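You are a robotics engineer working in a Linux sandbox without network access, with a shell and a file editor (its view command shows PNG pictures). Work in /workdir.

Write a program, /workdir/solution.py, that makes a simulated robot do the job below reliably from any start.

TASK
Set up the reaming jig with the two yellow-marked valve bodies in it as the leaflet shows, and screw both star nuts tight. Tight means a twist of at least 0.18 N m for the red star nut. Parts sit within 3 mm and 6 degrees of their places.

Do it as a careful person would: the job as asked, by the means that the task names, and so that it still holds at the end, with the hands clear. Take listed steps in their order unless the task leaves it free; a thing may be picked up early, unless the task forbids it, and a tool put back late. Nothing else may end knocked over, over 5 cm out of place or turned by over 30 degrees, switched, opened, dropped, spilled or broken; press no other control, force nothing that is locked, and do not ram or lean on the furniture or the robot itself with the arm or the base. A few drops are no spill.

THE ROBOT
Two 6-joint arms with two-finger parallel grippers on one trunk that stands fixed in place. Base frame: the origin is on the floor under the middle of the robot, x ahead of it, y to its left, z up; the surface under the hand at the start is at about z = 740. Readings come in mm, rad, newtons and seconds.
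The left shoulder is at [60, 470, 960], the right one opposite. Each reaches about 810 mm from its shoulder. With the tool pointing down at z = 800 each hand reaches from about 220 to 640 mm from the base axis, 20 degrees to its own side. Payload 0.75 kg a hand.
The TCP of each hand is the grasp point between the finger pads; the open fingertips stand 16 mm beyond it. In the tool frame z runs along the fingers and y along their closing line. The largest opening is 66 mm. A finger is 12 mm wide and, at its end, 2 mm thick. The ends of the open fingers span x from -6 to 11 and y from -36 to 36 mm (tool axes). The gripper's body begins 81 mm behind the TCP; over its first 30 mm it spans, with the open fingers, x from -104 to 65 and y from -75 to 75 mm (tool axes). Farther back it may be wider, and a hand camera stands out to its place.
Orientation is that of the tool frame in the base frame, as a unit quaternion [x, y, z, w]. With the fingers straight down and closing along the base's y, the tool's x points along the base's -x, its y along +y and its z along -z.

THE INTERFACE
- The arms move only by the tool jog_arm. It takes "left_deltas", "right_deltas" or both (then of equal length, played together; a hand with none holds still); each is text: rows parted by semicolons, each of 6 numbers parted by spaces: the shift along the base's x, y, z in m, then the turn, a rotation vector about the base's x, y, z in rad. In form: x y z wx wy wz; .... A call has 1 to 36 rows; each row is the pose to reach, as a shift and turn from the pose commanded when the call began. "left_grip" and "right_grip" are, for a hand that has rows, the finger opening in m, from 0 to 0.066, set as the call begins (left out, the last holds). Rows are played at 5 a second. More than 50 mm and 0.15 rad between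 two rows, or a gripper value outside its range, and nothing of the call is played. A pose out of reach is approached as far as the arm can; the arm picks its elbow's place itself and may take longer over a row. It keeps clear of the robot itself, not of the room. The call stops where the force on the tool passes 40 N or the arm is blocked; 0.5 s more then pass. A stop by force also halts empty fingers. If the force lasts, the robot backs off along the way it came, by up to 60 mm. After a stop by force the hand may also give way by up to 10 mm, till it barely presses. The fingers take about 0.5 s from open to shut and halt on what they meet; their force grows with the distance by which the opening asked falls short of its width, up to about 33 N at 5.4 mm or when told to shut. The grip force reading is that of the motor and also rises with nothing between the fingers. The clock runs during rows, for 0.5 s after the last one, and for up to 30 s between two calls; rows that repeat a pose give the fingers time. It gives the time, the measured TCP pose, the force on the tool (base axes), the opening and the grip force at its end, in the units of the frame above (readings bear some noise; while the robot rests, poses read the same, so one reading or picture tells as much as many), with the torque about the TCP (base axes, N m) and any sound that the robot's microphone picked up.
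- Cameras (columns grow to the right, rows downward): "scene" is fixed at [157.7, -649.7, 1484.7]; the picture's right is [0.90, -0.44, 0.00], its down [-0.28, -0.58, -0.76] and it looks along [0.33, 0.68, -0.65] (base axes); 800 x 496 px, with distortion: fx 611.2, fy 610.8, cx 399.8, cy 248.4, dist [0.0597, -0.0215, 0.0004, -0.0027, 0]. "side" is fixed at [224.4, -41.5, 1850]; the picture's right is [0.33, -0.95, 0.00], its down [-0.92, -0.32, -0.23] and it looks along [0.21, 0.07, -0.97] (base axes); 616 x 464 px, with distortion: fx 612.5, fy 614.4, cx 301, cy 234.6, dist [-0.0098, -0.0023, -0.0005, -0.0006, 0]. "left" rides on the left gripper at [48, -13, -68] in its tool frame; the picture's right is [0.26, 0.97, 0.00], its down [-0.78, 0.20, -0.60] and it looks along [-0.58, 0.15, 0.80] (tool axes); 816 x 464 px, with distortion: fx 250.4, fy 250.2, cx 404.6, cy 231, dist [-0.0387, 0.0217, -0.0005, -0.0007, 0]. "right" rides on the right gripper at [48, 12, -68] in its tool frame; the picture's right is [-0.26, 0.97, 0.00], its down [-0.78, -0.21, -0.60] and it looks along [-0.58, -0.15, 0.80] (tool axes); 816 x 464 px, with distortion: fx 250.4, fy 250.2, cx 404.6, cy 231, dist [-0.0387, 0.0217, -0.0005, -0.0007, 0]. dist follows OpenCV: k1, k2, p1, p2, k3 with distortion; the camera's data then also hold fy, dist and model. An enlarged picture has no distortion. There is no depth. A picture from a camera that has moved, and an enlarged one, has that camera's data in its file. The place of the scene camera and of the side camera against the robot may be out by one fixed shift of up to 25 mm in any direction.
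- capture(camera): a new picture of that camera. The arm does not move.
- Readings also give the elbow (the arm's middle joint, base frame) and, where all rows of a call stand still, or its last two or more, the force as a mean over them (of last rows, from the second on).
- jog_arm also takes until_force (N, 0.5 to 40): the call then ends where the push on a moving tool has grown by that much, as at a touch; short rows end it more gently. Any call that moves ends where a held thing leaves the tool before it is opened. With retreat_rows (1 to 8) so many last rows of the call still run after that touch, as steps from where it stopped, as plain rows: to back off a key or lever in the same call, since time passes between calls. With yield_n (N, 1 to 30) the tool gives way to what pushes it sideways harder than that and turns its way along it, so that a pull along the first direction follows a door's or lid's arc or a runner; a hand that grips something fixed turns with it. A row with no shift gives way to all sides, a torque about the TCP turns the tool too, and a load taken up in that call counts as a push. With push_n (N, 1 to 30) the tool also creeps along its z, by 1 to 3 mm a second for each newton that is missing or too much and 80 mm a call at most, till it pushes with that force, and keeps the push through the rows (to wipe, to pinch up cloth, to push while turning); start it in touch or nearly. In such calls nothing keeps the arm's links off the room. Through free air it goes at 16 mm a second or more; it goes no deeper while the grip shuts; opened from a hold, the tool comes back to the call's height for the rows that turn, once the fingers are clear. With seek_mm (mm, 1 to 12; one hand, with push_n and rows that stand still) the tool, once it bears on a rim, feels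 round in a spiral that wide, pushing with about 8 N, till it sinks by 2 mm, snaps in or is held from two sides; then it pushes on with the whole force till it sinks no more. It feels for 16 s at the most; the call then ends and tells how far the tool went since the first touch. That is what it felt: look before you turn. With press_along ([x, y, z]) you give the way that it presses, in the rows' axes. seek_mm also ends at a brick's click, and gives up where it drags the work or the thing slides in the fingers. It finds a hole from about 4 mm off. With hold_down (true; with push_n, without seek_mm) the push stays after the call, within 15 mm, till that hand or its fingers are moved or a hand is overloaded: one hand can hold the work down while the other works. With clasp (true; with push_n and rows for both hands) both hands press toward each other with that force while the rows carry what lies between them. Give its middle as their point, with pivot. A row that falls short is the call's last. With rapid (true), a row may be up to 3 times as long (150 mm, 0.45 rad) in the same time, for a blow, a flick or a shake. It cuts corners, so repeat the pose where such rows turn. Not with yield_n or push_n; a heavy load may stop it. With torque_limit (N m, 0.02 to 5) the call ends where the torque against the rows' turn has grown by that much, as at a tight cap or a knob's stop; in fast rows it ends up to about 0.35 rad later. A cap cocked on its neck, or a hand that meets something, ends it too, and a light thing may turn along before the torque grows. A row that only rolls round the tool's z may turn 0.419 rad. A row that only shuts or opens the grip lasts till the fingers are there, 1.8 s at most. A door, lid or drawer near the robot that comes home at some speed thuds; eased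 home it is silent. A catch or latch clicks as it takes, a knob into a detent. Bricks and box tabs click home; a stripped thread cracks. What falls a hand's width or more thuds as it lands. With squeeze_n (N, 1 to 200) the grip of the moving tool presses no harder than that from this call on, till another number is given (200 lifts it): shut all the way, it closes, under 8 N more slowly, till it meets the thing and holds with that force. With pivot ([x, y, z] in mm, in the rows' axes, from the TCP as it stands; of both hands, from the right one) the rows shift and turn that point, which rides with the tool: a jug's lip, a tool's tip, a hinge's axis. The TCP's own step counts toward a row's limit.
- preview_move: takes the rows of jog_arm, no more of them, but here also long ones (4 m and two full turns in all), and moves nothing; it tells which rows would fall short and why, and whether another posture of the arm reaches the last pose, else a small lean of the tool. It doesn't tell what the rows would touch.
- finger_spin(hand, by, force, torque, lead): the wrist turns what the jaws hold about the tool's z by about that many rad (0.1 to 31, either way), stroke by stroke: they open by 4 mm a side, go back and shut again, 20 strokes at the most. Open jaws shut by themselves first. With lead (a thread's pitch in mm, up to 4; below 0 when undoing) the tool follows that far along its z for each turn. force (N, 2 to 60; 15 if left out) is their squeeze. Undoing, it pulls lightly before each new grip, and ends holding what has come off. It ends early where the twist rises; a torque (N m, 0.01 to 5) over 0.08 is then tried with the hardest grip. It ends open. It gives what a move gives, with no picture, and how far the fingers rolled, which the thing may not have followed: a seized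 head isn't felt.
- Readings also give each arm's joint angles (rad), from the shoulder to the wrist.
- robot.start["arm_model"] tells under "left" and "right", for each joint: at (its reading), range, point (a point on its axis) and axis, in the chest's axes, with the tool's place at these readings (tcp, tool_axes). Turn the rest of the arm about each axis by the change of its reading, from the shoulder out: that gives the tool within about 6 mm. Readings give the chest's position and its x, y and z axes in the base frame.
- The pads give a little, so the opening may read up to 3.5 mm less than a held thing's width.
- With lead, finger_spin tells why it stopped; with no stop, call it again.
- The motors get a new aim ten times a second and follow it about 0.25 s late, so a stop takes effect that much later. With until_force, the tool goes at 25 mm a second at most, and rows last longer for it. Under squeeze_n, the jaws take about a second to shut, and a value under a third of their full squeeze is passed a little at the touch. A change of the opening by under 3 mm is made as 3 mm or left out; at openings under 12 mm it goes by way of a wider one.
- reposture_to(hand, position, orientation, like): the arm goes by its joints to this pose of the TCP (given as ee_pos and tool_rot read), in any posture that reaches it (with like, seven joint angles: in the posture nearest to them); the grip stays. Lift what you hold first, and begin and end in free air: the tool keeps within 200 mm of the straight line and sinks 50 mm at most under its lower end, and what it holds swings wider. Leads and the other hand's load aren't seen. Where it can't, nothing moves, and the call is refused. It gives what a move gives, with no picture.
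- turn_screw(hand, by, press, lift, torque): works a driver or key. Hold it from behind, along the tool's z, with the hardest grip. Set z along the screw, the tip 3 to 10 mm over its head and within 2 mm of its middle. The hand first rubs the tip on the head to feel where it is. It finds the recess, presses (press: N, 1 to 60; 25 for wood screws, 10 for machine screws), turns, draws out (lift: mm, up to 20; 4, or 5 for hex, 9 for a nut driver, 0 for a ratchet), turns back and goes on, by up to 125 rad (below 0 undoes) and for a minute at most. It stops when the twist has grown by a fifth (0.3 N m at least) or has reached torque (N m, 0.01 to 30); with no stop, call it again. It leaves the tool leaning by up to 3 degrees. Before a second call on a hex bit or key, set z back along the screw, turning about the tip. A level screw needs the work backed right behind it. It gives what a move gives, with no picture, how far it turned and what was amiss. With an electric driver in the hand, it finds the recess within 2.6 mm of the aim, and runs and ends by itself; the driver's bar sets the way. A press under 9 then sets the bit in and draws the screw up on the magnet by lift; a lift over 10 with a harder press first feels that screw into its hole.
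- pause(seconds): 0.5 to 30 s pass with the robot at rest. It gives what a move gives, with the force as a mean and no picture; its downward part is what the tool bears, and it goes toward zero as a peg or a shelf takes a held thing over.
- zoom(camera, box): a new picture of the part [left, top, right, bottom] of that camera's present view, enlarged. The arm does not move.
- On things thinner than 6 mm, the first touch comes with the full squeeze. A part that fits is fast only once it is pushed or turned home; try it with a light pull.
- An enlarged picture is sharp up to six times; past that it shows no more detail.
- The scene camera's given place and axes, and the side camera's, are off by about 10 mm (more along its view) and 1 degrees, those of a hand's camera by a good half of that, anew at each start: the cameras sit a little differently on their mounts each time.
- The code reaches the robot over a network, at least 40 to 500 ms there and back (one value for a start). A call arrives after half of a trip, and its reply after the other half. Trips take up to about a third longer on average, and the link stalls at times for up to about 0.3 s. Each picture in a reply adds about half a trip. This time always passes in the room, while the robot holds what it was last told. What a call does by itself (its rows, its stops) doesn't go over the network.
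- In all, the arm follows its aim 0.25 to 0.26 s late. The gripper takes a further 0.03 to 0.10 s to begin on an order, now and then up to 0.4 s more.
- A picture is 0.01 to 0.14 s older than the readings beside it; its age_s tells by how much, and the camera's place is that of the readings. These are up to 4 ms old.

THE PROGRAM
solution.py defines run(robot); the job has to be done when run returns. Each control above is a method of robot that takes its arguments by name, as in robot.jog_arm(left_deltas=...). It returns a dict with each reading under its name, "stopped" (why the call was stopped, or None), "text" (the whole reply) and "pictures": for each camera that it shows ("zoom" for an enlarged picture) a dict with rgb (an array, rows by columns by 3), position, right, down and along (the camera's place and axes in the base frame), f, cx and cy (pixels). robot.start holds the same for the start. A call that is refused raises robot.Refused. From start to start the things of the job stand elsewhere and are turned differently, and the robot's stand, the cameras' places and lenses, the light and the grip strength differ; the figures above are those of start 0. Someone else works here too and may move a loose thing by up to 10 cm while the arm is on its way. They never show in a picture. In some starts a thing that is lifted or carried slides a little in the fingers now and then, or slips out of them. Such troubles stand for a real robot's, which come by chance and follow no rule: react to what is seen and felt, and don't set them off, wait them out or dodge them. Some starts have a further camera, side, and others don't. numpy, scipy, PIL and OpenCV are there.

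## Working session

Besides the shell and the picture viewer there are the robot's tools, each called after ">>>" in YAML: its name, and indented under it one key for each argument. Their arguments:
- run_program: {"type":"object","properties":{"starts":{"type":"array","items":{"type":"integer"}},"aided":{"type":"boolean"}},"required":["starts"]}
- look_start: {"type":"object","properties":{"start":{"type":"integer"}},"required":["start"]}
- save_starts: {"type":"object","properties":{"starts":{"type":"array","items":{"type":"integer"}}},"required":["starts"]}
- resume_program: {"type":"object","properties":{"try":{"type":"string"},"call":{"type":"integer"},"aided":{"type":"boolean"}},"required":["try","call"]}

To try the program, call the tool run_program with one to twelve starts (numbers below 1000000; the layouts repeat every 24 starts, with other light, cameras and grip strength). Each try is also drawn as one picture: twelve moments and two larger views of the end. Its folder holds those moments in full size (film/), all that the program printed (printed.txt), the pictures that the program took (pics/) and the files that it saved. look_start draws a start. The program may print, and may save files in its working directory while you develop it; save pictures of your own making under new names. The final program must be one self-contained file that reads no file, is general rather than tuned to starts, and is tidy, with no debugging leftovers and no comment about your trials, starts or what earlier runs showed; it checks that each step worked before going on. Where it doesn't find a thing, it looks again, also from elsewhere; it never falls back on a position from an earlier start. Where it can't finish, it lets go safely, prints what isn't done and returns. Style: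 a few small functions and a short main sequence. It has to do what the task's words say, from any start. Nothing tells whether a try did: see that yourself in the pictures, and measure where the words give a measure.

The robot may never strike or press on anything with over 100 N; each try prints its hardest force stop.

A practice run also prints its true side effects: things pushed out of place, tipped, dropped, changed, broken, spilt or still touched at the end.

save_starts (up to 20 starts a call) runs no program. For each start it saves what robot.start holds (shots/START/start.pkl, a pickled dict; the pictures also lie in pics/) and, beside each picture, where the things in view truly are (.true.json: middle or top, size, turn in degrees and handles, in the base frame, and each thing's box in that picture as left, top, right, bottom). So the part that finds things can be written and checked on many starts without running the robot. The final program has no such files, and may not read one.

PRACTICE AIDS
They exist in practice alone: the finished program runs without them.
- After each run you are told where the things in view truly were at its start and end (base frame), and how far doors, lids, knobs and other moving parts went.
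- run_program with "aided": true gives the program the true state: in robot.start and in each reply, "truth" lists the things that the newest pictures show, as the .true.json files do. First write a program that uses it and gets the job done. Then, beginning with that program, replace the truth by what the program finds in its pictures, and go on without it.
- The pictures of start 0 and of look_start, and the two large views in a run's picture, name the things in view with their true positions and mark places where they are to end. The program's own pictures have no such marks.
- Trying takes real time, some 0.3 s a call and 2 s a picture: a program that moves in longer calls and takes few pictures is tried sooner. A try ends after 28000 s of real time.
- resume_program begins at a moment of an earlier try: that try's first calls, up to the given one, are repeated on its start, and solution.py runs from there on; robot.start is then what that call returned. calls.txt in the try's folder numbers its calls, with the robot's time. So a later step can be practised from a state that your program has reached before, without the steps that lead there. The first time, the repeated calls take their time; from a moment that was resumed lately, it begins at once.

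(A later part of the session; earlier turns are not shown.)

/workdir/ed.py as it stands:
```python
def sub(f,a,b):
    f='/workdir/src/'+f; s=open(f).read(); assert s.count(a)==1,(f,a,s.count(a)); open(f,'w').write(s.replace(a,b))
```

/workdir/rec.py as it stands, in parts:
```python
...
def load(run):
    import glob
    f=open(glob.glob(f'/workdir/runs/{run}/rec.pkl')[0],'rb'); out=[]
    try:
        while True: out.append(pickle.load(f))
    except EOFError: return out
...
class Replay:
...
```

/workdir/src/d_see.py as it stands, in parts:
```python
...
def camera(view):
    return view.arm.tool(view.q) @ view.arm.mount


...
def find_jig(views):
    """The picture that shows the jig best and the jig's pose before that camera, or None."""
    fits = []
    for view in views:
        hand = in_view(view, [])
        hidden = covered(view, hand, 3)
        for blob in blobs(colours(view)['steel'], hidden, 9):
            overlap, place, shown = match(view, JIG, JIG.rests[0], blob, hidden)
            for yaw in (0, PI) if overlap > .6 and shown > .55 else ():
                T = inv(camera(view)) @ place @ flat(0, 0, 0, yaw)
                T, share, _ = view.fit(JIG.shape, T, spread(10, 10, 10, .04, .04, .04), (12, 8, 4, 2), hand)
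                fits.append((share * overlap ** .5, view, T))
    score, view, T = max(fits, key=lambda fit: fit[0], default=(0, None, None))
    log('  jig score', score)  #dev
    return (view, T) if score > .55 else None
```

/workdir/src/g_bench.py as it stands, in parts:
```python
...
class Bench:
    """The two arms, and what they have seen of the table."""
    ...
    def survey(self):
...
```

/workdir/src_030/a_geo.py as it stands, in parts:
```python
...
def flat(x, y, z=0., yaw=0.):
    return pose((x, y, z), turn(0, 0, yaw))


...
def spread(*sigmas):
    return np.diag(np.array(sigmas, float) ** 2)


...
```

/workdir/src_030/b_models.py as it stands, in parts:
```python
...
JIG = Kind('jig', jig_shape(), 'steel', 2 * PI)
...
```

```bash
cd /workdir; export OMP_NUM_THREADS=1; cat > t34.py <<'E'
from devrun import *
from rec import Replay
import d_see,g_bench
run=sys.argv[1]; dev.robot=r=Replay(run); b=Bench(r); b.search=lambda k:None
om=d_see.match
def m(view,kind,rest,blob,hidden):
    res=om(view,kind,rest,blob,hidden)
    if kind is JIG and res[0]>.5: log('jigmatch',res[0],res[1],res[2])
    return res
d_see.match=m
b.survey()
L=pickle.load(open('layouts.pkl','rb')); log(L[int(run.split('start')[1])%24]['jig'])
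E
python t34.py 023_start63 | grep -v "new\|gone" | cut -c1-120 > o1.txt & python t34.py 024_start66 | grep -v "new\|gone" | cut -c1-120 > o2.txt; wait; cat o1.txt o2.txt
```

```text
  17    28 jigmatch 0.88 <684.5 1229.5 760.0 y60.7 t0.0> 0.46
  17    28 jigmatch 0.97 <563.7 -81.9 760.0 y95.5 t0.0> 0.25
  17    28 jigmatch 0.98 <550.0 -81.0 760.0 y95.7 t0.0> 0.45
  17    28 jigmatch 0.95 <524.1 -74.2 760.0 y-83.2 t0.0> 0.90
  17    28 jigmatch 0.91 <527.9 -59.9 760.0 y-82.1 t0.0> 1.00
  17    28 jigmatch 0.94 <518.6 -42.5 760.0 y93.6 t0.0> 0.58
  17    28 jigmatch 0.91 <511.9 -29.0 760.0 y94.6 t0.0> 0.85
  17    28 jigmatch 0.54 <238.7 -165.4 760.0 y95.7 t0.0> 0.78
  17    28   jig score 0.73
  17    28 jig <520.3 -43.8 760.0 y-84.7 t0.0>
  17    28    cal 0.79 [0.8 0.9 2.1] [0.9 1.3 -0.5] 1.26
  17    28    cal 0.66 [11.6 0.9 1.7] [-0.1 -0.8 -0.0] 22.03
  17    28    cal 0.69 [-6.6 0.5 -4.2] [0.6 1.1 0.0] 16.62
  17    28    cal 0.78 [-2.2 -1.3 -1.7] [0.0 0.2 -0.0] 2.48
  17    28    cal 0.67 [0.8 -1.5 0.6] [-0.3 -0.1 -0.0] 1.53
  17    28    cal 0.77 [1.2 0.6 0.2] [0.1 -0.2 0.1] 2.07
  17    28 left [-4.0 -0.4 0.2 -2.2 0.3 -4.5] [-31.7 -36.4 0.1 -0.1 0.0 -0.2]
  32    55 jigmatch 0.95 <520.4 -41.8 760.0 y89.7 t0.0> 0.85
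  32    55 jigmatch 0.96 <518.1 -43.7 760.0 y-89.7 t0.0> 0.78
  32    55 jigmatch 0.97 <512.7 -46.7 760.0 y89.7 t0.0> 0.87
  32    55 jigmatch 0.97 <29.9 222.2 760.0 y89.7 t0.0> 0.36
  32    55 jigmatch 0.96 <514.3 -47.7 760.0 y89.3 t0.0> 1.00
  32    55 jigmatch 0.81 <227.3 107.7 760.0 y-89.7 t0.0> 0.84
  32    55 jigmatch 0.65 <803.6 -812.6 760.0 y168.6 t0.0> 0.49
  32    55 jigmatch 0.95 <512.8 -49.2 760.0 y89.7 t0.0> 0.75
  32    55 jigmatch 0.90 <511.2 -50.6 760.0 y90.3 t0.0> 0.94
  32    55 jigmatch 0.71 <613.8 -808.3 760.0 y168.6 t0.0> 0.46
  32    55   jig score 0.88
  32    55    cal 0.90 [-3.1 6.5 1.7] [-0.9 -0.6 5.9] 14.45
  32    55    cal 0.75 [-6.6 10.9 0.5] [0.6 0.2 0.2] 23.64
  32    55    cal 0.80 [0.3 3.2 -0.5] [0.3 -0.1 -0.1] 3.74
  32    55    cal 0.86 [-3.9 0.5 -0.3] [-0.1 0.5 0.1] 9.65
  32    55    cal 0.90 [-3.2 0.1 0.7] [-0.0 0.5 -0.1] 5.47
  32    55    cal 0.88 [0.6 0.5 -0.3] [0.0 -0.0 -0.0] 0.15
  32    55    cal 0.84 [-2.3 0.3 0.8] [-0.0 0.3 0.0] 3.20
  32    55 right [5.3 -0.3 0.0 -0.3 0.8 -0.8] [53.7 -31.7 0.0 0.3 0.3 -1.1]
  32    55 <509.3 -21.4 760.0 y-90.0 t0.0>
  17    24 jigmatch 0.54 <234.0 739.1 760.0 y89.3 t0.0> 0.84
  17    24 jigmatch 0.77 <213.1 60.3 760.0 y88.6 t0.0> 0.42
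  17    24 jigmatch 0.93 <509.4 142.9 760.0 y-92.5 t0.0> 1.00
  17    24 jigmatch 0.96 <511.0 148.1 760.0 y-93.6 t0.0> 0.81
  17    24 jigmatch 0.86 <753.5 -612.9 760.0 y-3.2 t0.0> 0.30
  17    24 jigmatch 0.98 <516.3 143.3 760.0 y87.5 t0.0> 0.92
  17    24 jigmatch 0.83 <219.3 -79.8 760.0 y-93.6 t0.0> 0.86
  17    24 jigmatch 0.96 <516.6 137.7 760.0 y87.5 t0.0> 0.94
  17    24 jigmatch 0.95 <512.5 133.5 760.0 y87.5 t0.0> 0.98
  17    24 jigmatch 0.93 <509.3 127.6 760.0 y88.6 t0.0> 0.84
  17    24 jigmatch 0.60 <234.5 312.6 760.0 y87.5 t0.0> 1.00
  17    24 jigmatch 0.81 <217.7 -161.8 760.0 y83.2 t0.0> 0.71
  17    24   jig score 0.82
  17    24 jig <514.3 141.9 760.0 y-92.3 t0.0>
  17    24    cal 0.84 [0.0 0.0 -0.5] [-1.3 0.8 -0.0] 1.71
  17    24    cal 0.75 [3.7 6.0 0.6] [0.4 -0.2 -0.1] 5.39
  17    24    cal 0.64 [0.1 2.5 -0.2] [0.1 0.2 -0.0] 5.32
  17    24    cal 0.81 [0.4 -0.3 -0.7] [-0.0 -0.1 -0.1] 0.85
  17    24    cal 0.70 [-1.1 0.6 0.1] [0.0 0.0 0.1] 1.37
  17    24    cal 0.52 [-1.4 2.1 1.0] [0.1 0.0 0.2] 2.29
  17    24    cal 0.58 [-0.9 0.4 0.3] [0.0 0.1 0.0] 0.44
  17    24 left [2.4 -0.2 0.1 -0.4 1.4 2.4] [22.1 8.4 -0.0 0.2 -0.1 -1.0]
  32    48 jigmatch 0.73 <636.9 133.4 760.0 y-80.0 t0.0> 0.50
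  32    48 jigmatch 0.95 <437.7 108.1 760.0 y98.9 t0.0> 0.41
  32    48 jigmatch 0.89 <492.0 124.3 760.0 y96.8 t0.0> 0.50
  32    48 jigmatch 0.89 <474.8 130.7 760.0 y100.0 t0.0> 0.74
  32    48 jigmatch 0.89 <54.4 195.5 760.0 y-94.6 t0.0> 0.37
  32    48 jigmatch 0.87 <231.2 42.0 760.0 y-86.4 t0.0> 0.90
  32    48 jigmatch 0.80 <150.2 -392.4 760.0 y95.0 t0.0> 0.10
  32    48   jig score 0.33
  47    70 jigmatch 0.73 <637.4 130.2 760.0 y-80.0 t0.0> 0.51
  47    70 jigmatch 0.95 <438.1 107.3 760.0 y97.9 t0.0> 0.41
  47    70 jigmatch 0.89 <492.3 123.7 760.0 y96.8 t0.0> 0.50
  47    70 jigmatch 0.89 <475.3 130.7 760.0 y100.0 t0.0> 0.74
  47    70 jigmatch 0.89 <55.6 195.4 760.0 y-94.6 t0.0> 0.37
  47    70 jigmatch 0.87 <231.8 43.8 760.0 y-87.5 t0.0> 0.90
  47    70 jigmatch 0.81 <148.4 -391.3 760.0 y95.0 t0.0> 0.08
  47    70 jigmatch 0.74 <197.6 -108.4 760.0 y-85.4 t0.0> 0.90
  47    70 jigmatch 0.97 <66.2 -99.5 760.0 y93.6 t0.0> 0.00
  47    70 jigmatch 0.82 <463.5 105.7 760.0 y-90.3 t0.0> 0.68
  47    70 jigmatch 0.73 <484.9 79.2 760.0 y-87.1 t0.0> 1.00
  47    70 jigmatch 0.51 <845.3 -643.0 760.0 y167.5 t0.0> 0.80
  47    70 jigmatch 0.52 <1194.9 -449.7 760.0 y138.9 t0.0> 0.99
  47    70 jigmatch 0.84 <497.4 121.3 760.0 y-85.4 t0.0> 0.99
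  47    70 jigmatch 0.74 <723.6 269.6 760.0 y60.0 t0.0> 0.77
  47    70 jigmatch 0.82 <487.8 124.6 760.0 y95.7 t0.0> 1.00
  47    70 jigmatch 0.67 <199.2 44.5 760.0 y116.8 t0.0> 0.62
  47    70 jigmatch 0.80 <14.2 6.7 760.0 y-80.0 t0.0> 0.58
  47    70 jigmatch 0.92 <943.6 -626.0 760.0 y-177.4 t0.0> 0.21
  47    70 jigmatch 0.84 <212.8 168.4 760.0 y-86.4 t0.0> 0.70
  47    70 jigmatch 0.93 <494.7 150.2 760.0 y98.9 t0.0> 0.62
  47    70 jigmatch 0.59 <837.2 -624.2 760.0 y2.1 t0.0> 0.66
  47    70 jigmatch 0.63 <222.2 99.1 760.0 y94.6 t0.0> 1.00
  47    70 jigmatch 0.98 <88.9 172.9 760.0 y-86.0 t0.0> 0.01
  47    70   jig score 0.76
  47    70    cal 0.84 [-14.2 22.7 26.2] [-1.9 4.1 -7.5] 16.34
  47    70    cal 0.86 [1.5 0.8 -0.1] [0.0 -0.1 0.0] 1.87
  47    70    cal 0.78 [2.4 -0.2 -1.6] [0.2 -0.1 -0.2] 2.50
  47    70    cal 0.81 [0.0 -0.2 -0.1] [0.0 -0.0 0.1] 0.16
  47    70    cal 0.86 [0.2 0.9 -0.2] [0.0 0.1 -0.1] 1.42
  47    70    cal 0.80 [0.3 0.6 0.4] [0.0 -0.0 -0.0] 0.47
  47    70    cal 0.96 [0.4 -0.4 -0.5] [0.0 -0.1 0.1] 0.24
  47    70    cal 0.79 [-0.2 -0.1 -0.1] [-0.0 -0.0 0.0] 0.22
  47    70    cal 0.74 [-0.2 0.7 0.9] [0.0 0.1 -0.1] 0.82
  47    70    cal 0.83 [-0.1 0.2 0.4] [0.1 0.0 0.1] 0.75
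  47    70    cal 0.81 [-0.2 0.3 -0.0] [0.1 -0.1 0.1] 0.61
  47    70    cal 0.70 [-1.0 -0.8 1.2] [0.0 0.1 0.1] 0.56
  47    70    cal 0.71 [-0.3 0.7 1.0] [0.1 0.1 -0.1] 0.80
  47    70 right [-3.7 0.0 -0.3 4.1 -0.8 4.2] [-24.4 9.7 -0.0 -0.1 -0.1 -0.3]
  47    70 <510.8 147.7 760.0 y-89.7 t0.0>
```

```bash
cd /workdir; export OMP_NUM_THREADS=1; python - <<'E'
from ed import sub
sub('d_see.py','''            for yaw in (0, PI) if overlap > .6 and shown > .55 else ():
                T = inv(camera(view)) @ place @ flat(0, 0, 0, yaw)
                T, share, _ = view.fit(JIG.shape, T, spread(10, 10, 10, .04, .04, .04), (12, 8, 4, 2), hand)
''','''            for yaw, wide in product((0, PI), (1, 2)) if overlap > .6 and shown > .55 else ():
                T = inv(camera(view)) @ place @ flat(0, 0, 0, yaw)
                prior = wide ** 2 * spread(10, 10, 10, .04, .04, .04)
                T, share, _ = view.fit(JIG.shape, T, prior, (12 * wide, 8 * wide, 6, 4, 2), hand)
''')
E
cat >> t34.py <<'E'
for t in b.things: log('thing',t.kind.name,t.place,t.doubt)
E
python t34.py 023_start63 | grep  "thing\|score" | cut -c1-120 > o1.txt & python t34.py 024_start66 | grep "score\|right" | cut -c1-120 > o2.txt; wait; cat o1.txt o2.txt; python -c "
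import pickle;L=pickle.load(open('layouts.pkl','rb'))
print([(t['name'].split()[-1],t['centre'][:2]) for t in L[15]['things']])"
```

```text
  17    28   jig score 0.74
  32    55   jig score 0.88
  32    55 thing vee block <600.4 236.4 738.9 y118.6 t0.1> 580.47
  32    55 thing vee block <537.6 294.2 738.8 y83.4 t0.0> 579.92
  32    55 thing rack <456.1 274.2 740.5 y115.2 t0.2> 544.14
  32    55 thing guide pillar <466.7 251.4 758.4 y113.8 t0.2> 544.14
  32    55 thing guide pillar <445.6 296.5 758.3 y113.8 t0.4> 544.14
  32    55 thing valve body <634.5 -170.5 740.5 y170.8 t0.3> 490.13
  32    55 thing vee block <624.4 -50.4 739.6 y74.9 t0.1> 644.82
  32    55 thing vee block <596.8 28.7 739.2 y144.1 t0.1> 560.01
  32    55 thing vee block <535.9 190.0 739.1 y128.6 t0.2> 493.30
  32    55 thing star nut <636.6 -372.0 739.4 y-0.0 t0.0> 454.41
  32    55 thing guide bush <558.2 -254.9 739.8 y0.0 t0.0> 401.11
  32    55 thing star nut <584.5 -448.2 739.4 y-0.0 t0.0> 443.41
  32    55 thing valve body <472.1 -454.9 738.9 y48.0 t0.1> 488.64
  32    55 thing guide bush <490.2 -298.2 739.7 y0.0 t0.0> 416.13
  32    55 thing bridge plate <383.7 -112.2 739.0 y117.5 t1.0> 385.66
  32    55 thing vee block <304.0 139.8 739.1 y26.8 t0.1> 593.36
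  32    55 thing washer <635.0 -226.6 739.3 y-0.0 t0.0> 456.74
  32    55 thing washer <381.5 -329.4 739.2 y0.0 t0.0> 525.44
  17    24   jig score 0.82
  32    48   jig score 0.36
  47    70   jig score 0.78
  47    70 right [-3.6 0.1 -0.4 4.0 -0.9 4.3] [-24.2 8.9 -0.1 0.2 0.1 -0.5]
[('block', [612.0, -65.0]), ('block', [547.0, 183.0]), ('block', [559.0, 286.0]), ('block', [312.0, 154.0]), ('block', [616.0, 223.0]), ('block', [593.0, 17.0]), ('plate', [367.0, -105.0]), ('body', [432.0, -464.0]), ('pillar', [466.0, 296.0]), ('bush', [458.0, -302.0]), ('washer', [608.0, -243.0]), ('body', [614.0, -173.0]), ('pillar', [483.0, 249.0]), ('bush', [529.0, -264.0]), ('washer', [345.0, -319.0]), ('nut', [596.0, -388.0])]
```

>>> run_program:
  starts: [98,111,109,116,110,114,117,119]

```text
start 98: the program ran to its end; ended at 1728 s after 849 calls; force stops 0; side effects: none; picture: runs/033_start98/film.png
truly, at the start (base frame, mm): black vee block middle [407.0, 309.0, 753.0], turned -144.0 degrees; black vee block middle [408.0, 178.0, 753.0], turned 175.0 degrees; black vee block middle [621.0, 234.0, 753.0], turned -79.0 degrees; black vee block middle [626.0, 166.0, 753.0], turned 52.0 degrees; black vee block middle [325.0, 189.0, 753.0], turned 52.0 degrees; black vee block middle [358.0, 385.0, 753.0], turned 12.0 degrees; blue bridge plate middle [395.0, -37.0, 746.0], turned -75.0 degrees; yellow-marked valve body middle [633.0, 37.0, 765.0], turned 159.0 degrees; guide pillar middle [535.0, 361.0, 789.0], turned -98.0 degrees; knurled guide bush middle [568.0, -153.0, 751.0], turned 133.0 degrees; thick brass washer middle [549.0, -412.0, 744.0], turned -97.0 degrees; yellow-marked valve body middle [477.0, -297.0, 765.0], turned 11.0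 degrees; guide pillar middle [528.0, 312.0, 789.0], turned -98.0 degrees; knurled guide bush middle [376.0, -226.0, 751.0], turned 166.0 degrees; thick brass washer middle [607.0, -57.0, 744.0], turned -131.0 degrees; red star nut middle [300.0, 23.0, 750.0], turned 115.0 degrees
truly, at the end (base frame, mm): black vee block middle [493.0, 0.0, 766.0], turned -90.0 degrees; black vee block middle [520.0, -26.0, 766.0], turned 180.0 degrees; black vee block middle [520.0, 27.0, 766.0], turned 180.0 degrees; black vee block middle [493.0, 100.0, 766.0], turned 90.0 degrees; black vee block middle [520.0, 128.0, 766.0], turned 0.0 degrees; black vee block middle [520.0, 73.0, 766.0], turned 180.0 degrees; blue bridge plate middle [520.0, 51.0, 829.0], turned -90.0 degrees; yellow-marked valve body middle [508.0, 0.0, 798.0], turned -90.0 degrees; guide pillar middle [520.0, 183.0, 792.0], turned -173.0 degrees; knurled guide bush middle [520.0, 2.0, 836.0], turned 95.0 degrees; thick brass washer middle [519.0, -52.0, 839.0], turned -83.0 degrees; yellow-marked valve body middle [508.0, 100.0, 798.0], turned -90.0 degrees; guide pillar middle [520.0, -81.0, 792.0], turned -179.0 degrees; knurled guide bush middle [519.0, 100.0, 835.0], turned -135.0 degrees; thick brass washer middle [520.0, 152.0, 839.0], turned -85.0 degrees; red star nut middle [520.0, -52.0, 853.0], turned 71.0 degrees

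start 111: the program ran to its end; ended at 2383 s after 1024 calls; force stops 0; side effects: none; picture: runs/033_start111/film.png
truly, at the start (base frame, mm): black vee block middle [612.0, -65.0, 753.0], turned 70.0 degrees; black vee block middle [547.0, 183.0, 753.0], turned 124.0 degrees; black vee block middle [559.0, 286.0, 753.0], turned 78.0 degrees; black vee block middle [312.0, 154.0, 753.0], turned -159.0 degrees; black vee block middle [616.0, 223.0, 753.0], turned 112.0 degrees; black vee block middle [593.0, 17.0, 753.0], turned -41.0 degrees; blue bridge plate middle [367.0, -105.0, 746.0], turned 112.0 degrees; yellow-marked valve body middle [432.0, -464.0, 765.0], turned 43.0 degrees; guide pillar middle [466.0, 296.0, 789.0], turned -70.0 degrees; knurled guide bush middle [458.0, -302.0, 751.0], turned -118.0 degrees; thick brass washer middle [608.0, -243.0, 744.0], turned 134.0 degrees; yellow-marked valve body middle [614.0, -173.0, 765.0], turned 165.0 degrees; guide pillar middle [483.0, 249.0, 789.0], turned -70.0 degrees; knurled guide bush middle [529.0, -264.0, 751.0], turned 3.0 degrees; thick brass washer middle [345.0, -319.0, 744.0], turned -140.0 degrees; red star nut middle [596.0, -388.0, 750.0], turned 90.0 degrees
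truly, at the end (base frame, mm): black vee block middle [493.0, 0.0, 766.0], turned 90.0 degrees; black vee block middle [493.0, -100.0, 766.0], turned 90.0 degrees; black vee block middle [520.0, -73.0, 766.0], turned 0.0 degrees; black vee block middle [520.0, -27.0, 766.0], turned -180.0 degrees; black vee block middle [520.0, 27.0, 766.0], turned -180.0 degrees; black vee block middle [520.0, -127.0, 766.0], turned 180.0 degrees; blue bridge plate middle [520.0, -50.0, 829.0], turned -90.0 degrees; yellow-marked valve body middle [508.0, 0.0, 798.0], turned -90.0 degrees; guide pillar middle [520.0, -182.0, 791.0], turned -107.0 degrees; knurled guide bush middle [520.0, 0.0, 836.0], turned 121.0 degrees; thick brass washer middle [520.0, -152.0, 839.0], turned 162.0 degrees; yellow-marked valve body middle [508.0, -100.0, 798.0], turned -90.0 degrees; guide pillar middle [520.0, 82.0, 791.0], turned 14.0 degrees; knurled guide bush middle [520.0, -100.0, 835.0], turned -13.0 degrees; thick brass washer middle [521.0, 52.0, 839.0], turned 83.0 degrees; red star nut middle [520.0, -152.0, 853.0], turned -88.0 degrees

start 109: the program ran to its end; ended at 2288 s after 1182 calls; force stops 1, the hardest at 40 N; side effects: none; picture: runs/033_start109/film.png
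truly, at the start (base frame, mm): black vee block middle [392.0, 370.0, 753.0], turned -5.0 degrees; black vee block middle [560.0, 236.0, 753.0], turned -100.0 degrees; black vee block middle [530.0, 466.0, 753.0], turned 92.0 degrees; black vee block middle [395.0, 235.0, 753.0], turned 46.0 degrees; black vee block middle [611.0, 107.0, 753.0], turned 173.0 degrees; black vee block middle [545.0, 348.0, 753.0], turned 102.0 degrees; blue bridge plate middle [376.0, 17.0, 746.0], turned -116.0 degrees; yellow-marked valve body middle [615.0, -10.0, 765.0], turned -141.0 degrees; guide pillar middle [647.0, 295.0, 789.0], turned -103.0 degrees; knurled guide bush middle [492.0, -240.0, 751.0], turned 73.0 degrees; thick brass washer middle [655.0, -344.0, 744.0], turned 129.0 degrees; yellow-marked valve body middle [476.0, -441.0, 765.0], turned 82.0 degrees; guide pillar middle [636.0, 246.0, 789.0], turned -103.0 degrees; knurled guide bush middle [447.0, -324.0, 751.0], turned 11.0 degrees; thick brass washer middle [433.0, -158.0, 744.0], turned -155.0 degrees; red star nut middle [401.0, -383.0, 750.0], turned -13.0 degrees
truly, at the end (base frame, mm): black vee block middle [520.0, -77.0, 766.0], turned -180.0 degrees; black vee block middle [520.0, 23.0, 766.0], turned 0.0 degrees; black vee block middle [520.0, 77.0, 766.0], turned -180.0 degrees; black vee block middle [493.0, -50.0, 766.0], turned -90.0 degrees; black vee block middle [493.0, 50.0, 766.0], turned -90.0 degrees; blue bridge plate middle [521.0, -1.0, 830.0], turned -90.0 degrees; yellow-marked valve body middle [508.0, 50.0, 798.0], turned -90.0 degrees; guide pillar middle [520.0, -132.0, 792.0], turned -156.0 degrees; knurled guide bush middle [521.0, -50.0, 836.0], turned 54.0 degrees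; thick brass washer middle [519.0, 102.0, 839.0], turned -154.0 degrees; yellow-marked valve body middle [508.0, -50.0, 798.0], turned -90.0 degrees; guide pillar middle [520.0, 132.0, 791.0], turned -141.0 degrees; knurled guide bush middle [520.0, 50.0, 836.0], turned -93.0 degrees; thick brass washer middle [524.0, 76.0, 839.0], turned 99.0 degrees; red star nut middle [401.0, -383.0, 750.0], turned -13.0 degrees; red star nut middle [579.0, -322.0, 750.0], turned -1.0 degrees

start 116: the program ran to its end; ended at 1763 s after 858 calls; force stops 0; side effects: none; picture: runs/033_start116/film.png
truly, at the start (base frame, mm): black vee block middle [632.0, 268.0, 753.0], turned 50.0 degrees; black vee block middle [296.0, 49.0, 753.0], turned -140.0 degrees; black vee block middle [329.0, 360.0, 753.0], turned 69.0 degrees; black vee block middle [448.0, 83.0, 753.0], turned 68.0 degrees; black vee block middle [663.0, 162.0, 753.0], turned -157.0 degrees; black vee block middle [479.0, 379.0, 753.0], turned 102.0 degrees; blue bridge plate middle [369.0, 159.0, 746.0], turned -84.0 degrees; yellow-marked valve body middle [613.0, -16.0, 765.0], turned 95.0 degrees; guide pillar middle [616.0, 469.0, 789.0], turned -94.0 degrees; knurled guide bush middle [548.0, -234.0, 751.0], turned 36.0 degrees; thick brass washer middle [463.0, -185.0, 744.0], turned -48.0 degrees; yellow-marked valve body middle [656.0, 91.0, 765.0], turned 99.0 degrees; guide pillar middle [613.0, 419.0, 789.0], turned -94.0 degrees; knurled guide bush middle [487.0, -46.0, 751.0], turned 4.0 degrees; thick brass washer middle [296.0, 171.0, 744.0], turned -177.0 degrees; red star nut middle [633.0, -122.0, 750.0], turned -84.0 degrees
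truly, at the end (base frame, mm): black vee block middle [520.0, 73.0, 766.0], turned 0.0 degrees; black vee block middle [520.0, 227.0, 766.0], turned 0.0 degrees; black vee block middle [493.0, 100.0, 766.0], turned -90.0 degrees; black vee block middle [493.0, 200.0, 766.0], turned 90.0 degrees; black vee block middle [520.0, 173.0, 766.0], turned 180.0 degrees; black vee block middle [520.0, 127.0, 766.0], turned 0.0 degrees; blue bridge plate middle [521.0, 151.0, 829.0], turned -90.0 degrees; yellow-marked valve body middle [508.0, 200.0, 798.0], turned -90.0 degrees; guide pillar middle [520.0, 282.0, 792.0], turned 176.0 degrees; knurled guide bush middle [521.0, 100.0, 835.0], turned 91.0 degrees; thick brass washer middle [521.0, 252.0, 839.0], turned 0.0 degrees; yellow-marked valve body middle [508.0, 100.0, 798.0], turned -90.0 degrees; guide pillar middle [520.0, 18.0, 792.0], turned 105.0 degrees; knurled guide bush middle [521.0, 200.0, 836.0], turned 73.0 degrees; thick brass washer middle [521.0, 48.0, 839.0], turned -86.0 degrees; red star nut middle [520.0, 48.0, 853.0], turned 60.0 degrees

start 110: the program ran to its end; ended at 1865 s after 845 calls; force stops 0; side effects: none; picture: runs/033_start110/film.png
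truly, at the start (base frame, mm): black vee block middle [635.0, 327.0, 753.0], turned 20.0 degrees; black vee block middle [458.0, 503.0, 753.0], turned 121.0 degrees; black vee block middle [536.0, 380.0, 753.0], turned -115.0 degrees; black vee block middle [436.0, 99.0, 753.0], turned 85.0 degrees; black vee block middle [693.0, 449.0, 753.0], turned -35.0 degrees; black vee block middle [512.0, 482.0, 753.0], turned -36.0 degrees; blue bridge plate middle [444.0, 297.0, 746.0], turned 83.0 degrees; yellow-marked valve body middle [630.0, -61.0, 765.0], turned -122.0 degrees; guide pillar middle [610.0, 445.0, 789.0], turned -90.0 degrees; knurled guide bush middle [707.0, 248.0, 751.0], turned -5.0 degrees; thick brass washer middle [403.0, -24.0, 744.0], turned -11.0 degrees; yellow-marked valve body middle [454.0, -173.0, 765.0], turned -35.0 degrees; guide pillar middle [610.0, 395.0, 789.0], turned -90.0 degrees; knurled guide bush middle [368.0, -267.0, 751.0], turned 74.0 degrees; thick brass washer middle [388.0, 106.0, 744.0], turned 26.0 degrees; red star nut middle [458.0, -287.0, 750.0], turned 87.0 degrees
truly, at the end (base frame, mm): black vee block middle [543.0, 201.0, 766.0], turned 90.0 degrees; black vee block middle [570.0, 127.0, 766.0], turned 179.0 degrees; black vee block middle [570.0, 227.0, 766.0], turned 0.0 degrees; black vee block middle [570.0, 73.0, 766.0], turned -1.0 degrees; black vee block middle [569.0, 173.0, 766.0], turned 0.0 degrees; black vee block middle [543.0, 100.0, 766.0], turned 90.0 degrees; blue bridge plate middle [570.0, 150.0, 829.0], turned -90.0 degrees; yellow-marked valve body middle [558.0, 201.0, 798.0], turned -90.0 degrees; guide pillar middle [569.0, 282.0, 792.0], turned -178.0 degrees; knurled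 guide bush middle [570.0, 200.0, 835.0], turned -19.0 degrees; thick brass washer middle [570.0, 252.0, 839.0], turned -3.0 degrees; yellow-marked valve body middle [558.0, 100.0, 798.0], turned -91.0 degrees; guide pillar middle [570.0, 18.0, 791.0], turned -142.0 degrees; knurled guide bush middle [570.0, 100.0, 836.0], turned -128.0 degrees; thick brass washer middle [570.0, 49.0, 839.0], turned -28.0 degrees; red star nut middle [570.0, 48.0, 853.0], turned 13.0 degrees

start 114: the program ran to its end; ended at 1582 s after 831 calls; force stops 0; side effects: none; picture: runs/033_start114/film.png
truly, at the start (base frame, mm): black vee block middle [503.0, 478.0, 753.0], turned -26.0 degrees; black vee block middle [364.0, 547.0, 753.0], turned 79.0 degrees; black vee block middle [309.0, 212.0, 753.0], turned 177.0 degrees; black vee block middle [441.0, 405.0, 753.0], turned 163.0 degrees; black vee block middle [572.0, 361.0, 753.0], turned -120.0 degrees; black vee block middle [515.0, 425.0, 753.0], turned -179.0 degrees; blue bridge plate middle [375.0, 161.0, 746.0], turned -91.0 degrees; yellow-marked valve body middle [563.0, -279.0, 765.0], turned -154.0 degrees; guide pillar middle [660.0, 455.0, 789.0], turned -69.0 degrees; knurled guide bush middle [448.0, -295.0, 751.0], turned -47.0 degrees; thick brass washer middle [588.0, 119.0, 744.0], turned -45.0 degrees; yellow-marked valve body middle [465.0, -106.0, 765.0], turned 147.0 degrees; guide pillar middle [679.0, 409.0, 789.0], turned -69.0 degrees; knurled guide bush middle [442.0, 27.0, 751.0], turned -1.0 degrees; thick brass washer middle [428.0, 110.0, 744.0], turned 175.0 degrees; red star nut middle [473.0, -29.0, 750.0], turned 94.0 degrees
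truly, at the end (base frame, mm): black vee block middle [520.0, 73.0, 766.0], turned 180.0 degrees; black vee block middle [493.0, 100.0, 766.0], turned 90.0 degrees; black vee block middle [520.0, 173.0, 766.0], turned 0.0 degrees; black vee block middle [520.0, 127.0, 766.0], turned 0.0 degrees; black vee block middle [493.0, 200.0, 766.0], turned -90.0 degrees; black vee block middle [520.0, 227.0, 766.0], turned 0.0 degrees; blue bridge plate middle [520.0, 151.0, 829.0], turned -90.0 degrees; yellow-marked valve body middle [508.0, 200.0, 798.0], turned -90.0 degrees; guide pillar middle [520.0, 19.0, 792.0], turned -104.0 degrees; knurled guide bush middle [521.0, 101.0, 835.0], turned 17.0 degrees; thick brass washer middle [520.0, 48.0, 839.0], turned -70.0 degrees; yellow-marked valve body middle [509.0, 100.0, 798.0], turned -90.0 degrees; guide pillar middle [520.0, 283.0, 792.0], turned -118.0 degrees; knurled guide bush middle [521.0, 201.0, 836.0], turned -27.0 degrees; thick brass washer middle [520.0, 253.0, 839.0], turned 135.0 degrees; red star nut middle [520.0, 48.0, 853.0], turned -123.0 degrees

start 117: the program ran to its end; ended at 1747 s after 836 calls; force stops 0; side effects: none; picture: runs/033_start117/film.png
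truly, at the start (base frame, mm): black vee block middle [327.0, 157.0, 753.0], turned -76.0 degrees; black vee block middle [387.0, 85.0, 753.0], turned 95.0 degrees; black vee block middle [537.0, 175.0, 753.0], turned 53.0 degrees; black vee block middle [416.0, 34.0, 753.0], turned 149.0 degrees; black vee block middle [473.0, 181.0, 753.0], turned 160.0 degrees; black vee block middle [429.0, 114.0, 753.0], turned -130.0 degrees; blue bridge plate middle [329.0, -94.0, 746.0], turned 92.0 degrees; yellow-marked valve body middle [638.0, -82.0, 765.0], turned 83.0 degrees; guide pillar middle [587.0, 291.0, 789.0], turned -101.0 degrees; knurled guide bush middle [411.0, -197.0, 751.0], turned -24.0 degrees; thick brass washer middle [363.0, -319.0, 744.0], turned 149.0 degrees; yellow-marked valve body middle [351.0, -472.0, 765.0], turned -3.0 degrees; guide pillar middle [577.0, 242.0, 789.0], turned -101.0 degrees; knurled guide bush middle [544.0, -334.0, 751.0], turned 96.0 degrees; thick brass washer middle [487.0, -377.0, 744.0], turned -15.0 degrees; red star nut middle [517.0, -266.0, 750.0], turned 101.0 degrees
truly, at the end (base frame, mm): black vee block middle [520.0, 27.0, 766.0], turned 0.0 degrees; black vee block middle [520.0, -127.0, 766.0], turned 0.0 degrees; black vee block middle [493.0, 0.0, 766.0], turned 90.0 degrees; black vee block middle [493.0, -100.0, 766.0], turned 90.0 degrees; black vee block middle [520.0, -27.0, 766.0], turned -180.0 degrees; blue bridge plate middle [521.0, -50.0, 829.0], turned -90.0 degrees; yellow-marked valve body middle [508.0, -100.0, 798.0], turned -90.0 degrees; guide pillar middle [520.0, 82.0, 792.0], turned -143.0 degrees; knurled guide bush middle [521.0, 0.0, 836.0], turned 114.0 degrees;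 thick brass washer middle [521.0, 52.0, 839.0], turned 52.0 degrees; yellow-marked valve body middle [508.0, 0.0, 798.0], turned -90.0 degrees; guide pillar middle [520.0, -182.0, 791.0], turned -98.0 degrees; knurled guide bush middle [521.0, -100.0, 835.0], turned 118.0 degrees; thick brass washer middle [520.0, -152.0, 839.0], turned 36.0 degrees; red star nut middle [520.0, 52.0, 853.0], turned 79.0 degrees; red star nut middle [520.0, -152.0, 853.0], turned 131.0 degrees

start 119: the program ran to its end; ended at 1908 s after 850 calls; force stops 0; side effects: none; picture: runs/033_start119/film.png
truly, at the start (base frame, mm): black vee block middle [427.0, 107.0, 753.0], turned -172.0 degrees; black vee block middle [497.0, 410.0, 753.0], turned -93.0 degrees; black vee block middle [530.0, 297.0, 753.0], turned 80.0 degrees; black vee block middle [432.0, -66.0, 753.0], turned 15.0 degrees; black vee block middle [485.0, 285.0, 753.0], turned 12.0 degrees; black vee block middle [399.0, 472.0, 753.0], turned -71.0 degrees; blue bridge plate middle [370.0, 50.0, 746.0], turned -89.0 degrees; yellow-marked valve body middle [635.0, -95.0, 765.0], turned -1.0 degrees; guide pillar middle [598.0, 239.0, 789.0], turned -64.0 degrees; knurled guide bush middle [311.0, -36.0, 751.0], turned 13.0 degrees; thick brass washer middle [392.0, 263.0, 744.0], turned 148.0 degrees; yellow-marked valve body middle [360.0, -296.0, 765.0], turned 127.0 degrees; guide pillar middle [620.0, 195.0, 789.0], turned -64.0 degrees; knurled guide bush middle [523.0, -413.0, 751.0], turned -117.0 degrees; thick brass washer middle [425.0, 35.0, 744.0], turned -166.0 degrees; red star nut middle [578.0, -343.0, 750.0], turned -16.0 degrees
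truly, at the end (base frame, mm): black vee block middle [493.0, 1.0, 766.0], turned 90.0 degrees; black vee block middle [520.0, 127.0, 766.0], turned 0.0 degrees; black vee block middle [520.0, 73.0, 766.0], turned -180.0 degrees; black vee block middle [520.0, -27.0, 766.0], turned 0.0 degrees; black vee block middle [520.0, 27.0, 766.0], turned 0.0 degrees; black vee block middle [493.0, 101.0, 766.0], turned 90.0 degrees; blue bridge plate middle [521.0, 51.0, 829.0], turned -90.0 degrees; yellow-marked valve body middle [508.0, 0.0, 798.0], turned -90.0 degrees; guide pillar middle [520.0, -82.0, 792.0], turned -63.0 degrees; knurled guide bush middle [521.0, 101.0, 836.0], turned 34.0 degrees; thick brass washer middle [521.0, 152.0, 839.0], turned 88.0 degrees; yellow-marked valve body middle [508.0, 101.0, 798.0], turned -90.0 degrees; guide pillar middle [520.0, 182.0, 792.0], turned -95.0 degrees; knurled guide bush middle [521.0, 1.0, 835.0], turned -147.0 degrees; thick brass washer middle [520.0, -52.0, 839.0], turned -120.0 degrees; red star nut middle [520.0, -52.0, 853.0], turned 160.0 degrees
```

```bash
cd /workdir; python lg.py 033 | cut -c1-330
```

```text
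== 033_start109 23 moves
188 vee [-23 10] l14 c3.8 t30: !205 gone guide bus H.80(-0.2,2.5,p1.4) L6[-1.3 -0.5 1.6] S.93 [0.2 -0.1 -1.2] 2.49
304 body relay r27 c10.3 t41: !316 ease H.72(1.5,2.1,p-0.6) L5[-1.9 -0.9 -2.0]
375 plat [0 10] l40 c3.6 t30: H.85(0.2,-0.5,p0.1) !390 out of reach !391 stopped in row 7 (left hand): force on tool passed its limit H.87(-0.1,0.2,p-8.4) L6[0.2 -0.3 -1.3]
403 plat [0 10] l40 c5.2 t37: H.83(-0.3,0.2,p0.3) L19[-1.2 0.6 0.4] S.89 [-0.2 -0.0 -0.6] 1.06 !458 examined 3 0.93 <452.3 -317.8 738.6 y0.0 t0.1> [0.0 -0.0 1.0
521 wash [-102 10] l24 c0.3 t16: H.81(-0.6,1.1,p-2.3) L14[-1.8 5.1 -18.7] S.27 [-4.7 -1.6 5.5] 7.38 S.32 [-4.7 -2.5 5.2] 6.59 !553 washer is not in its seat !568 examined 1 0 None None !633 examined 1 0 None None
701 wash [-102 10] l24 c0.3 t16: H.74(-1.1,1.1,p-1.8) L13[-0.8 0.6 2.7] S.89 [0.7 1.3 0.9] 3.63 !797 no washer was found !860 no washer was found !922 no washer was found !989 no washer was found !1049 no washer was found !1111 no washer was found !1178 no washer was found !1178 FAILED no washer was found end 2288s
== 033_start110 26 moves
126 vee relay l30 c5.1 t8: !130 vee block lies otherwise
151 vee [-23 10] l30 c7.7 t0: !155 gone vee block !155 vee block has gone
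417 wash [102 10] l24 c1.5 t30: !425 ease H.95(0.1,0.1,p-1.1) L10[-0.1 -0.5 1.1] S.99 [-0.6 0.4 -1.6] 1.55
534 screw l t41 r100 sunk 6.70 0.08 0.11 0.07 S.90 [-0.3 1.1 0.1] 0.54
677 screw l t0 r220 sunk 8.21 0.09 0.33 0.36 S.88 [1.1 -1.2 -1.5] 1.14
793 screw l t41 r100 sunk 7.55 0.27 0.43 0.63 S.87 [0.1 1.2 0.7] 0.44 DONE end 1865s
== 033_start111 30 moves
178 vee relay l14 c4.3 t8: !189 ease H.88(0.6,1.6,p-0.5) L4[-0.8 0.9 0.5]
224 vee [-50 -17] r30 c8.5 t30: !234 vee block is not between fingers !247 examined 3 0.87 <624.0 -32.0 736.7 y77.8 t0.5> [0.0 -0.0 1.0
285 pill [132 10] r12 c0.3 t16: !297 stopped in row 7 (right hand): held thing left tool; command !297 lost <402.1 39.0 783.9 y89.9 t0.5> !306 hole <512.4 102.7 760.0 y-83.7 t0.0> 0.31 273.42 !306 hole <454.2 263.7 758.8 y116.4 t1.8> 0.05 279.51 !318 hole <512.4 102.7 760.0 y-83.7 t0.0> 0.21 278.42 !322 hole <454.2 263.7 758.8 y
434 pill [132 10] r12 c0.3 t16: H.76(0.1,0.3,p-0.3) L8[0.5 -0.3 0.3] S.85 [-0.0 0.3 0.1] 0.21 !463 hole <512.4 102.7 760.0 y-83.7 t0.0> 0.30 273.04 !463 hole <454.2 263.7 758.8 y116.4 t1.8> 0.06 279.77 !472 examined 3 0.61 <375.9 -33.7 750.7 y-120.0 t86.5> [-1.0 0.0 
472 pill [-132 10] l12 c6.4 t67: !475 guide pillar does not show !487 examined 2 0.72 <404.6 20.2 749.1 y60.0 t86.6> [-1.0 -0.0 -0
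647 wash [-102 10] r24 c2.4 t37: !655 ease H.93(-2.2,1.2,p2.6) L7[-0.4 -0.9 2.5] S.99 [-0.4 -0.4 -1.8] 0.77
737 screw l t23 r110 sunk 6.70 0.07 0.08 0.07 S.85 [-0.1 -1.5 0.1] 0.58
856 screw r t0 r220 sunk 8.37 0.10 0.67 0.68 S.78 [0.2 0.2 -1.3] 0.76
974 screw l t23 r110 sunk 7.62 0.28 0.44 0.36 S.87 [0.1 -0.3 0.3] 0.25 DONE end 2383s
== 033_start114 26 moves
32 vee [77 10] l30 c1.1 t16: !35 gone vee block !35 vee block has gone
425 wash [102 10] l24 c0.6 t16: H.82(0.1,0.4,p-1.7) L9[-0.8 1.5 -20.6] H.83(-0.1,0.1,p-0.0) L13[-0.4 1.2 0.3] S.91 [-0.8 -0.2 1.6] 1.36
551 screw l t0 r220 sunk 6.70 0.04 0.05 0.03 S.79 [0.1 -0.5 -1.7] 0.81
609 screw l t23 r110 sunk 8.11 0.11 0.33 0.34 S.85 [0.2 -0.6 -0.1] 0.12
787 screw l t0 r220 sunk 7.67 0.26 0.53 0.39 S.85 [-0.0 -0.2 -1.2] 0.47 DONE end 1582s
== 033_start116 26 moves
51 vee [-77 10] l30 c1.3 t16: H.95(-0.8,0.2,p0.4) L7[-1.3 0.4 -4.7] H.92(-0.0,0.1,p-0.1) L6[-0.4 -0.4 0.5] S.96 [-0.4 0.5 -0.0] 0.79
209 pill [-132 10] l12 c0.1 t8: !217 ease H.87(2.1,-3.1,p-0.7) L9[-0.4 -0.2 0.5] S.96 [0.3 -0.3 -0.2] 0.23
572 screw l t0 r220 sunk 6.70 0.02 0.00 0.03 S.87 [0.1 -0.1 -0.9] 0.59
640 screw l t23 r110 sunk 8.12 0.22 0.33 0.34 S.93 [0.2 -0.0 -1.5] 0.17
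816 screw l t0 r220 sunk 7.57 0.21 0.33 0.43 S.88 [-0.5 0.4 -0.9] 0.38 DONE end 1763s
== 033_start117 23 moves
80 vee [23 10] r14 c4.0 t30: H.94(0.1,1.4,p-1.9) L7[-1.6 -0.8 -4.5] H.92(0.0,-0.1,p-0.0) L8[-1.3 -0.6 -4.7] H.91(0.0,-0.1,p-0.3) L7[-0.9 -1.3 -5.7] H.91(-0.0,0.0,p0.0) L9[-1.6 0.7 -5.1] H.92(-0.0,0.1,p0.1) L7[-0.4 0.5 0.1] S.98 [0.6 -0.2 -0.9] 0.66
453 wash [-102 10] r24 c2.6 t37: !461 ease H.98(0.2,1.3,p-0.8) L7[-1.6 -2.4 -20.9] H.98(-0.1,0.2,p-0.8) L11[0.5 -0.6 1.9] S.99 [-0.8 -0.8 -2.2] 0.16
554 screw l t30 r120 sunk 6.70 0.07 0.12 0.05 S.84 [-0.2 0.1 0.2] 0.73
665 screw r t0 r220 sunk 8.26 0.11 0.33 0.67 S.89 [-0.7 -0.4 -1.5] 0.67
788 screw l t30 r120 sunk 7.59 0.18 0.57 0.40 S.83 [-0.3 -0.1 0.2] 0.82 DONE end 1747s
== 033_start119 24 moves
56 vee [-77 10] l14 c5.1 t45: !68 stopped in row 10 (left hand): held thing left tool; command !68 lost <497.5 380.7 797.2 y68.7 t5.5> !82 examined 3 0.95 <480.1 327.5 746.5 y1.8 t90.0> [0.0 1.0 0.0]
153 vee [-23 10] l14 c1.3 t30: !157 gone vee block !157 vee block has gone !170 examined 3 0.94 <612.7 369.0 739.1 y82.8 t0.3> [-0.0 -0.0 1.
190 vee [-50 -17] l30 c10.6 t50: !199 ease H.79(1.0,3.1,p1.1) L9[-0.6 0.4 0.1] S.97 [-0.5 -0.5 -1.3] 2.05
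217 pill relay l12 c6.0 t41: !226 ease H.93(-2.1,1.3,p0.7) L5[0.1 2.5 -0.4]
560 screw l t0 r220 sunk 6.70 0.05 0.06 0.08 S.85 [-0.3 0.5 -1.0] 0.26
627 screw r t30 r120 sunk 8.33 0.13 0.36 0.35 S.91 [0.7 1.8 -2.1] 1.65
799 screw l t0 r220 sunk 7.67 0.25 0.49 0.53 S.90 [-0.4 0.7 -1.1] 0.53 DONE end 1908s
== 033_start98 26 moves
173 wash relay r24 c9.8 t41: !182 ease H.88(-1.4,2.7,p-0.5) L4[0.0 -1.2 0.3]
554 screw r t30 r120 sunk 6.70 0.10 0.08 0.13 S.87 [0.2 1.3 -1.1] 1.28
669 screw l t0 r220 sunk 8.26 0.10 0.36 0.41 S.92 [0.5 -0.7 -1.4] 1.26
792 screw r t30 r120 sunk 7.64 0.25 0.42 0.51 S.86 [0.5 1.5 -1.3] 1.65 DONE end 1728s
```

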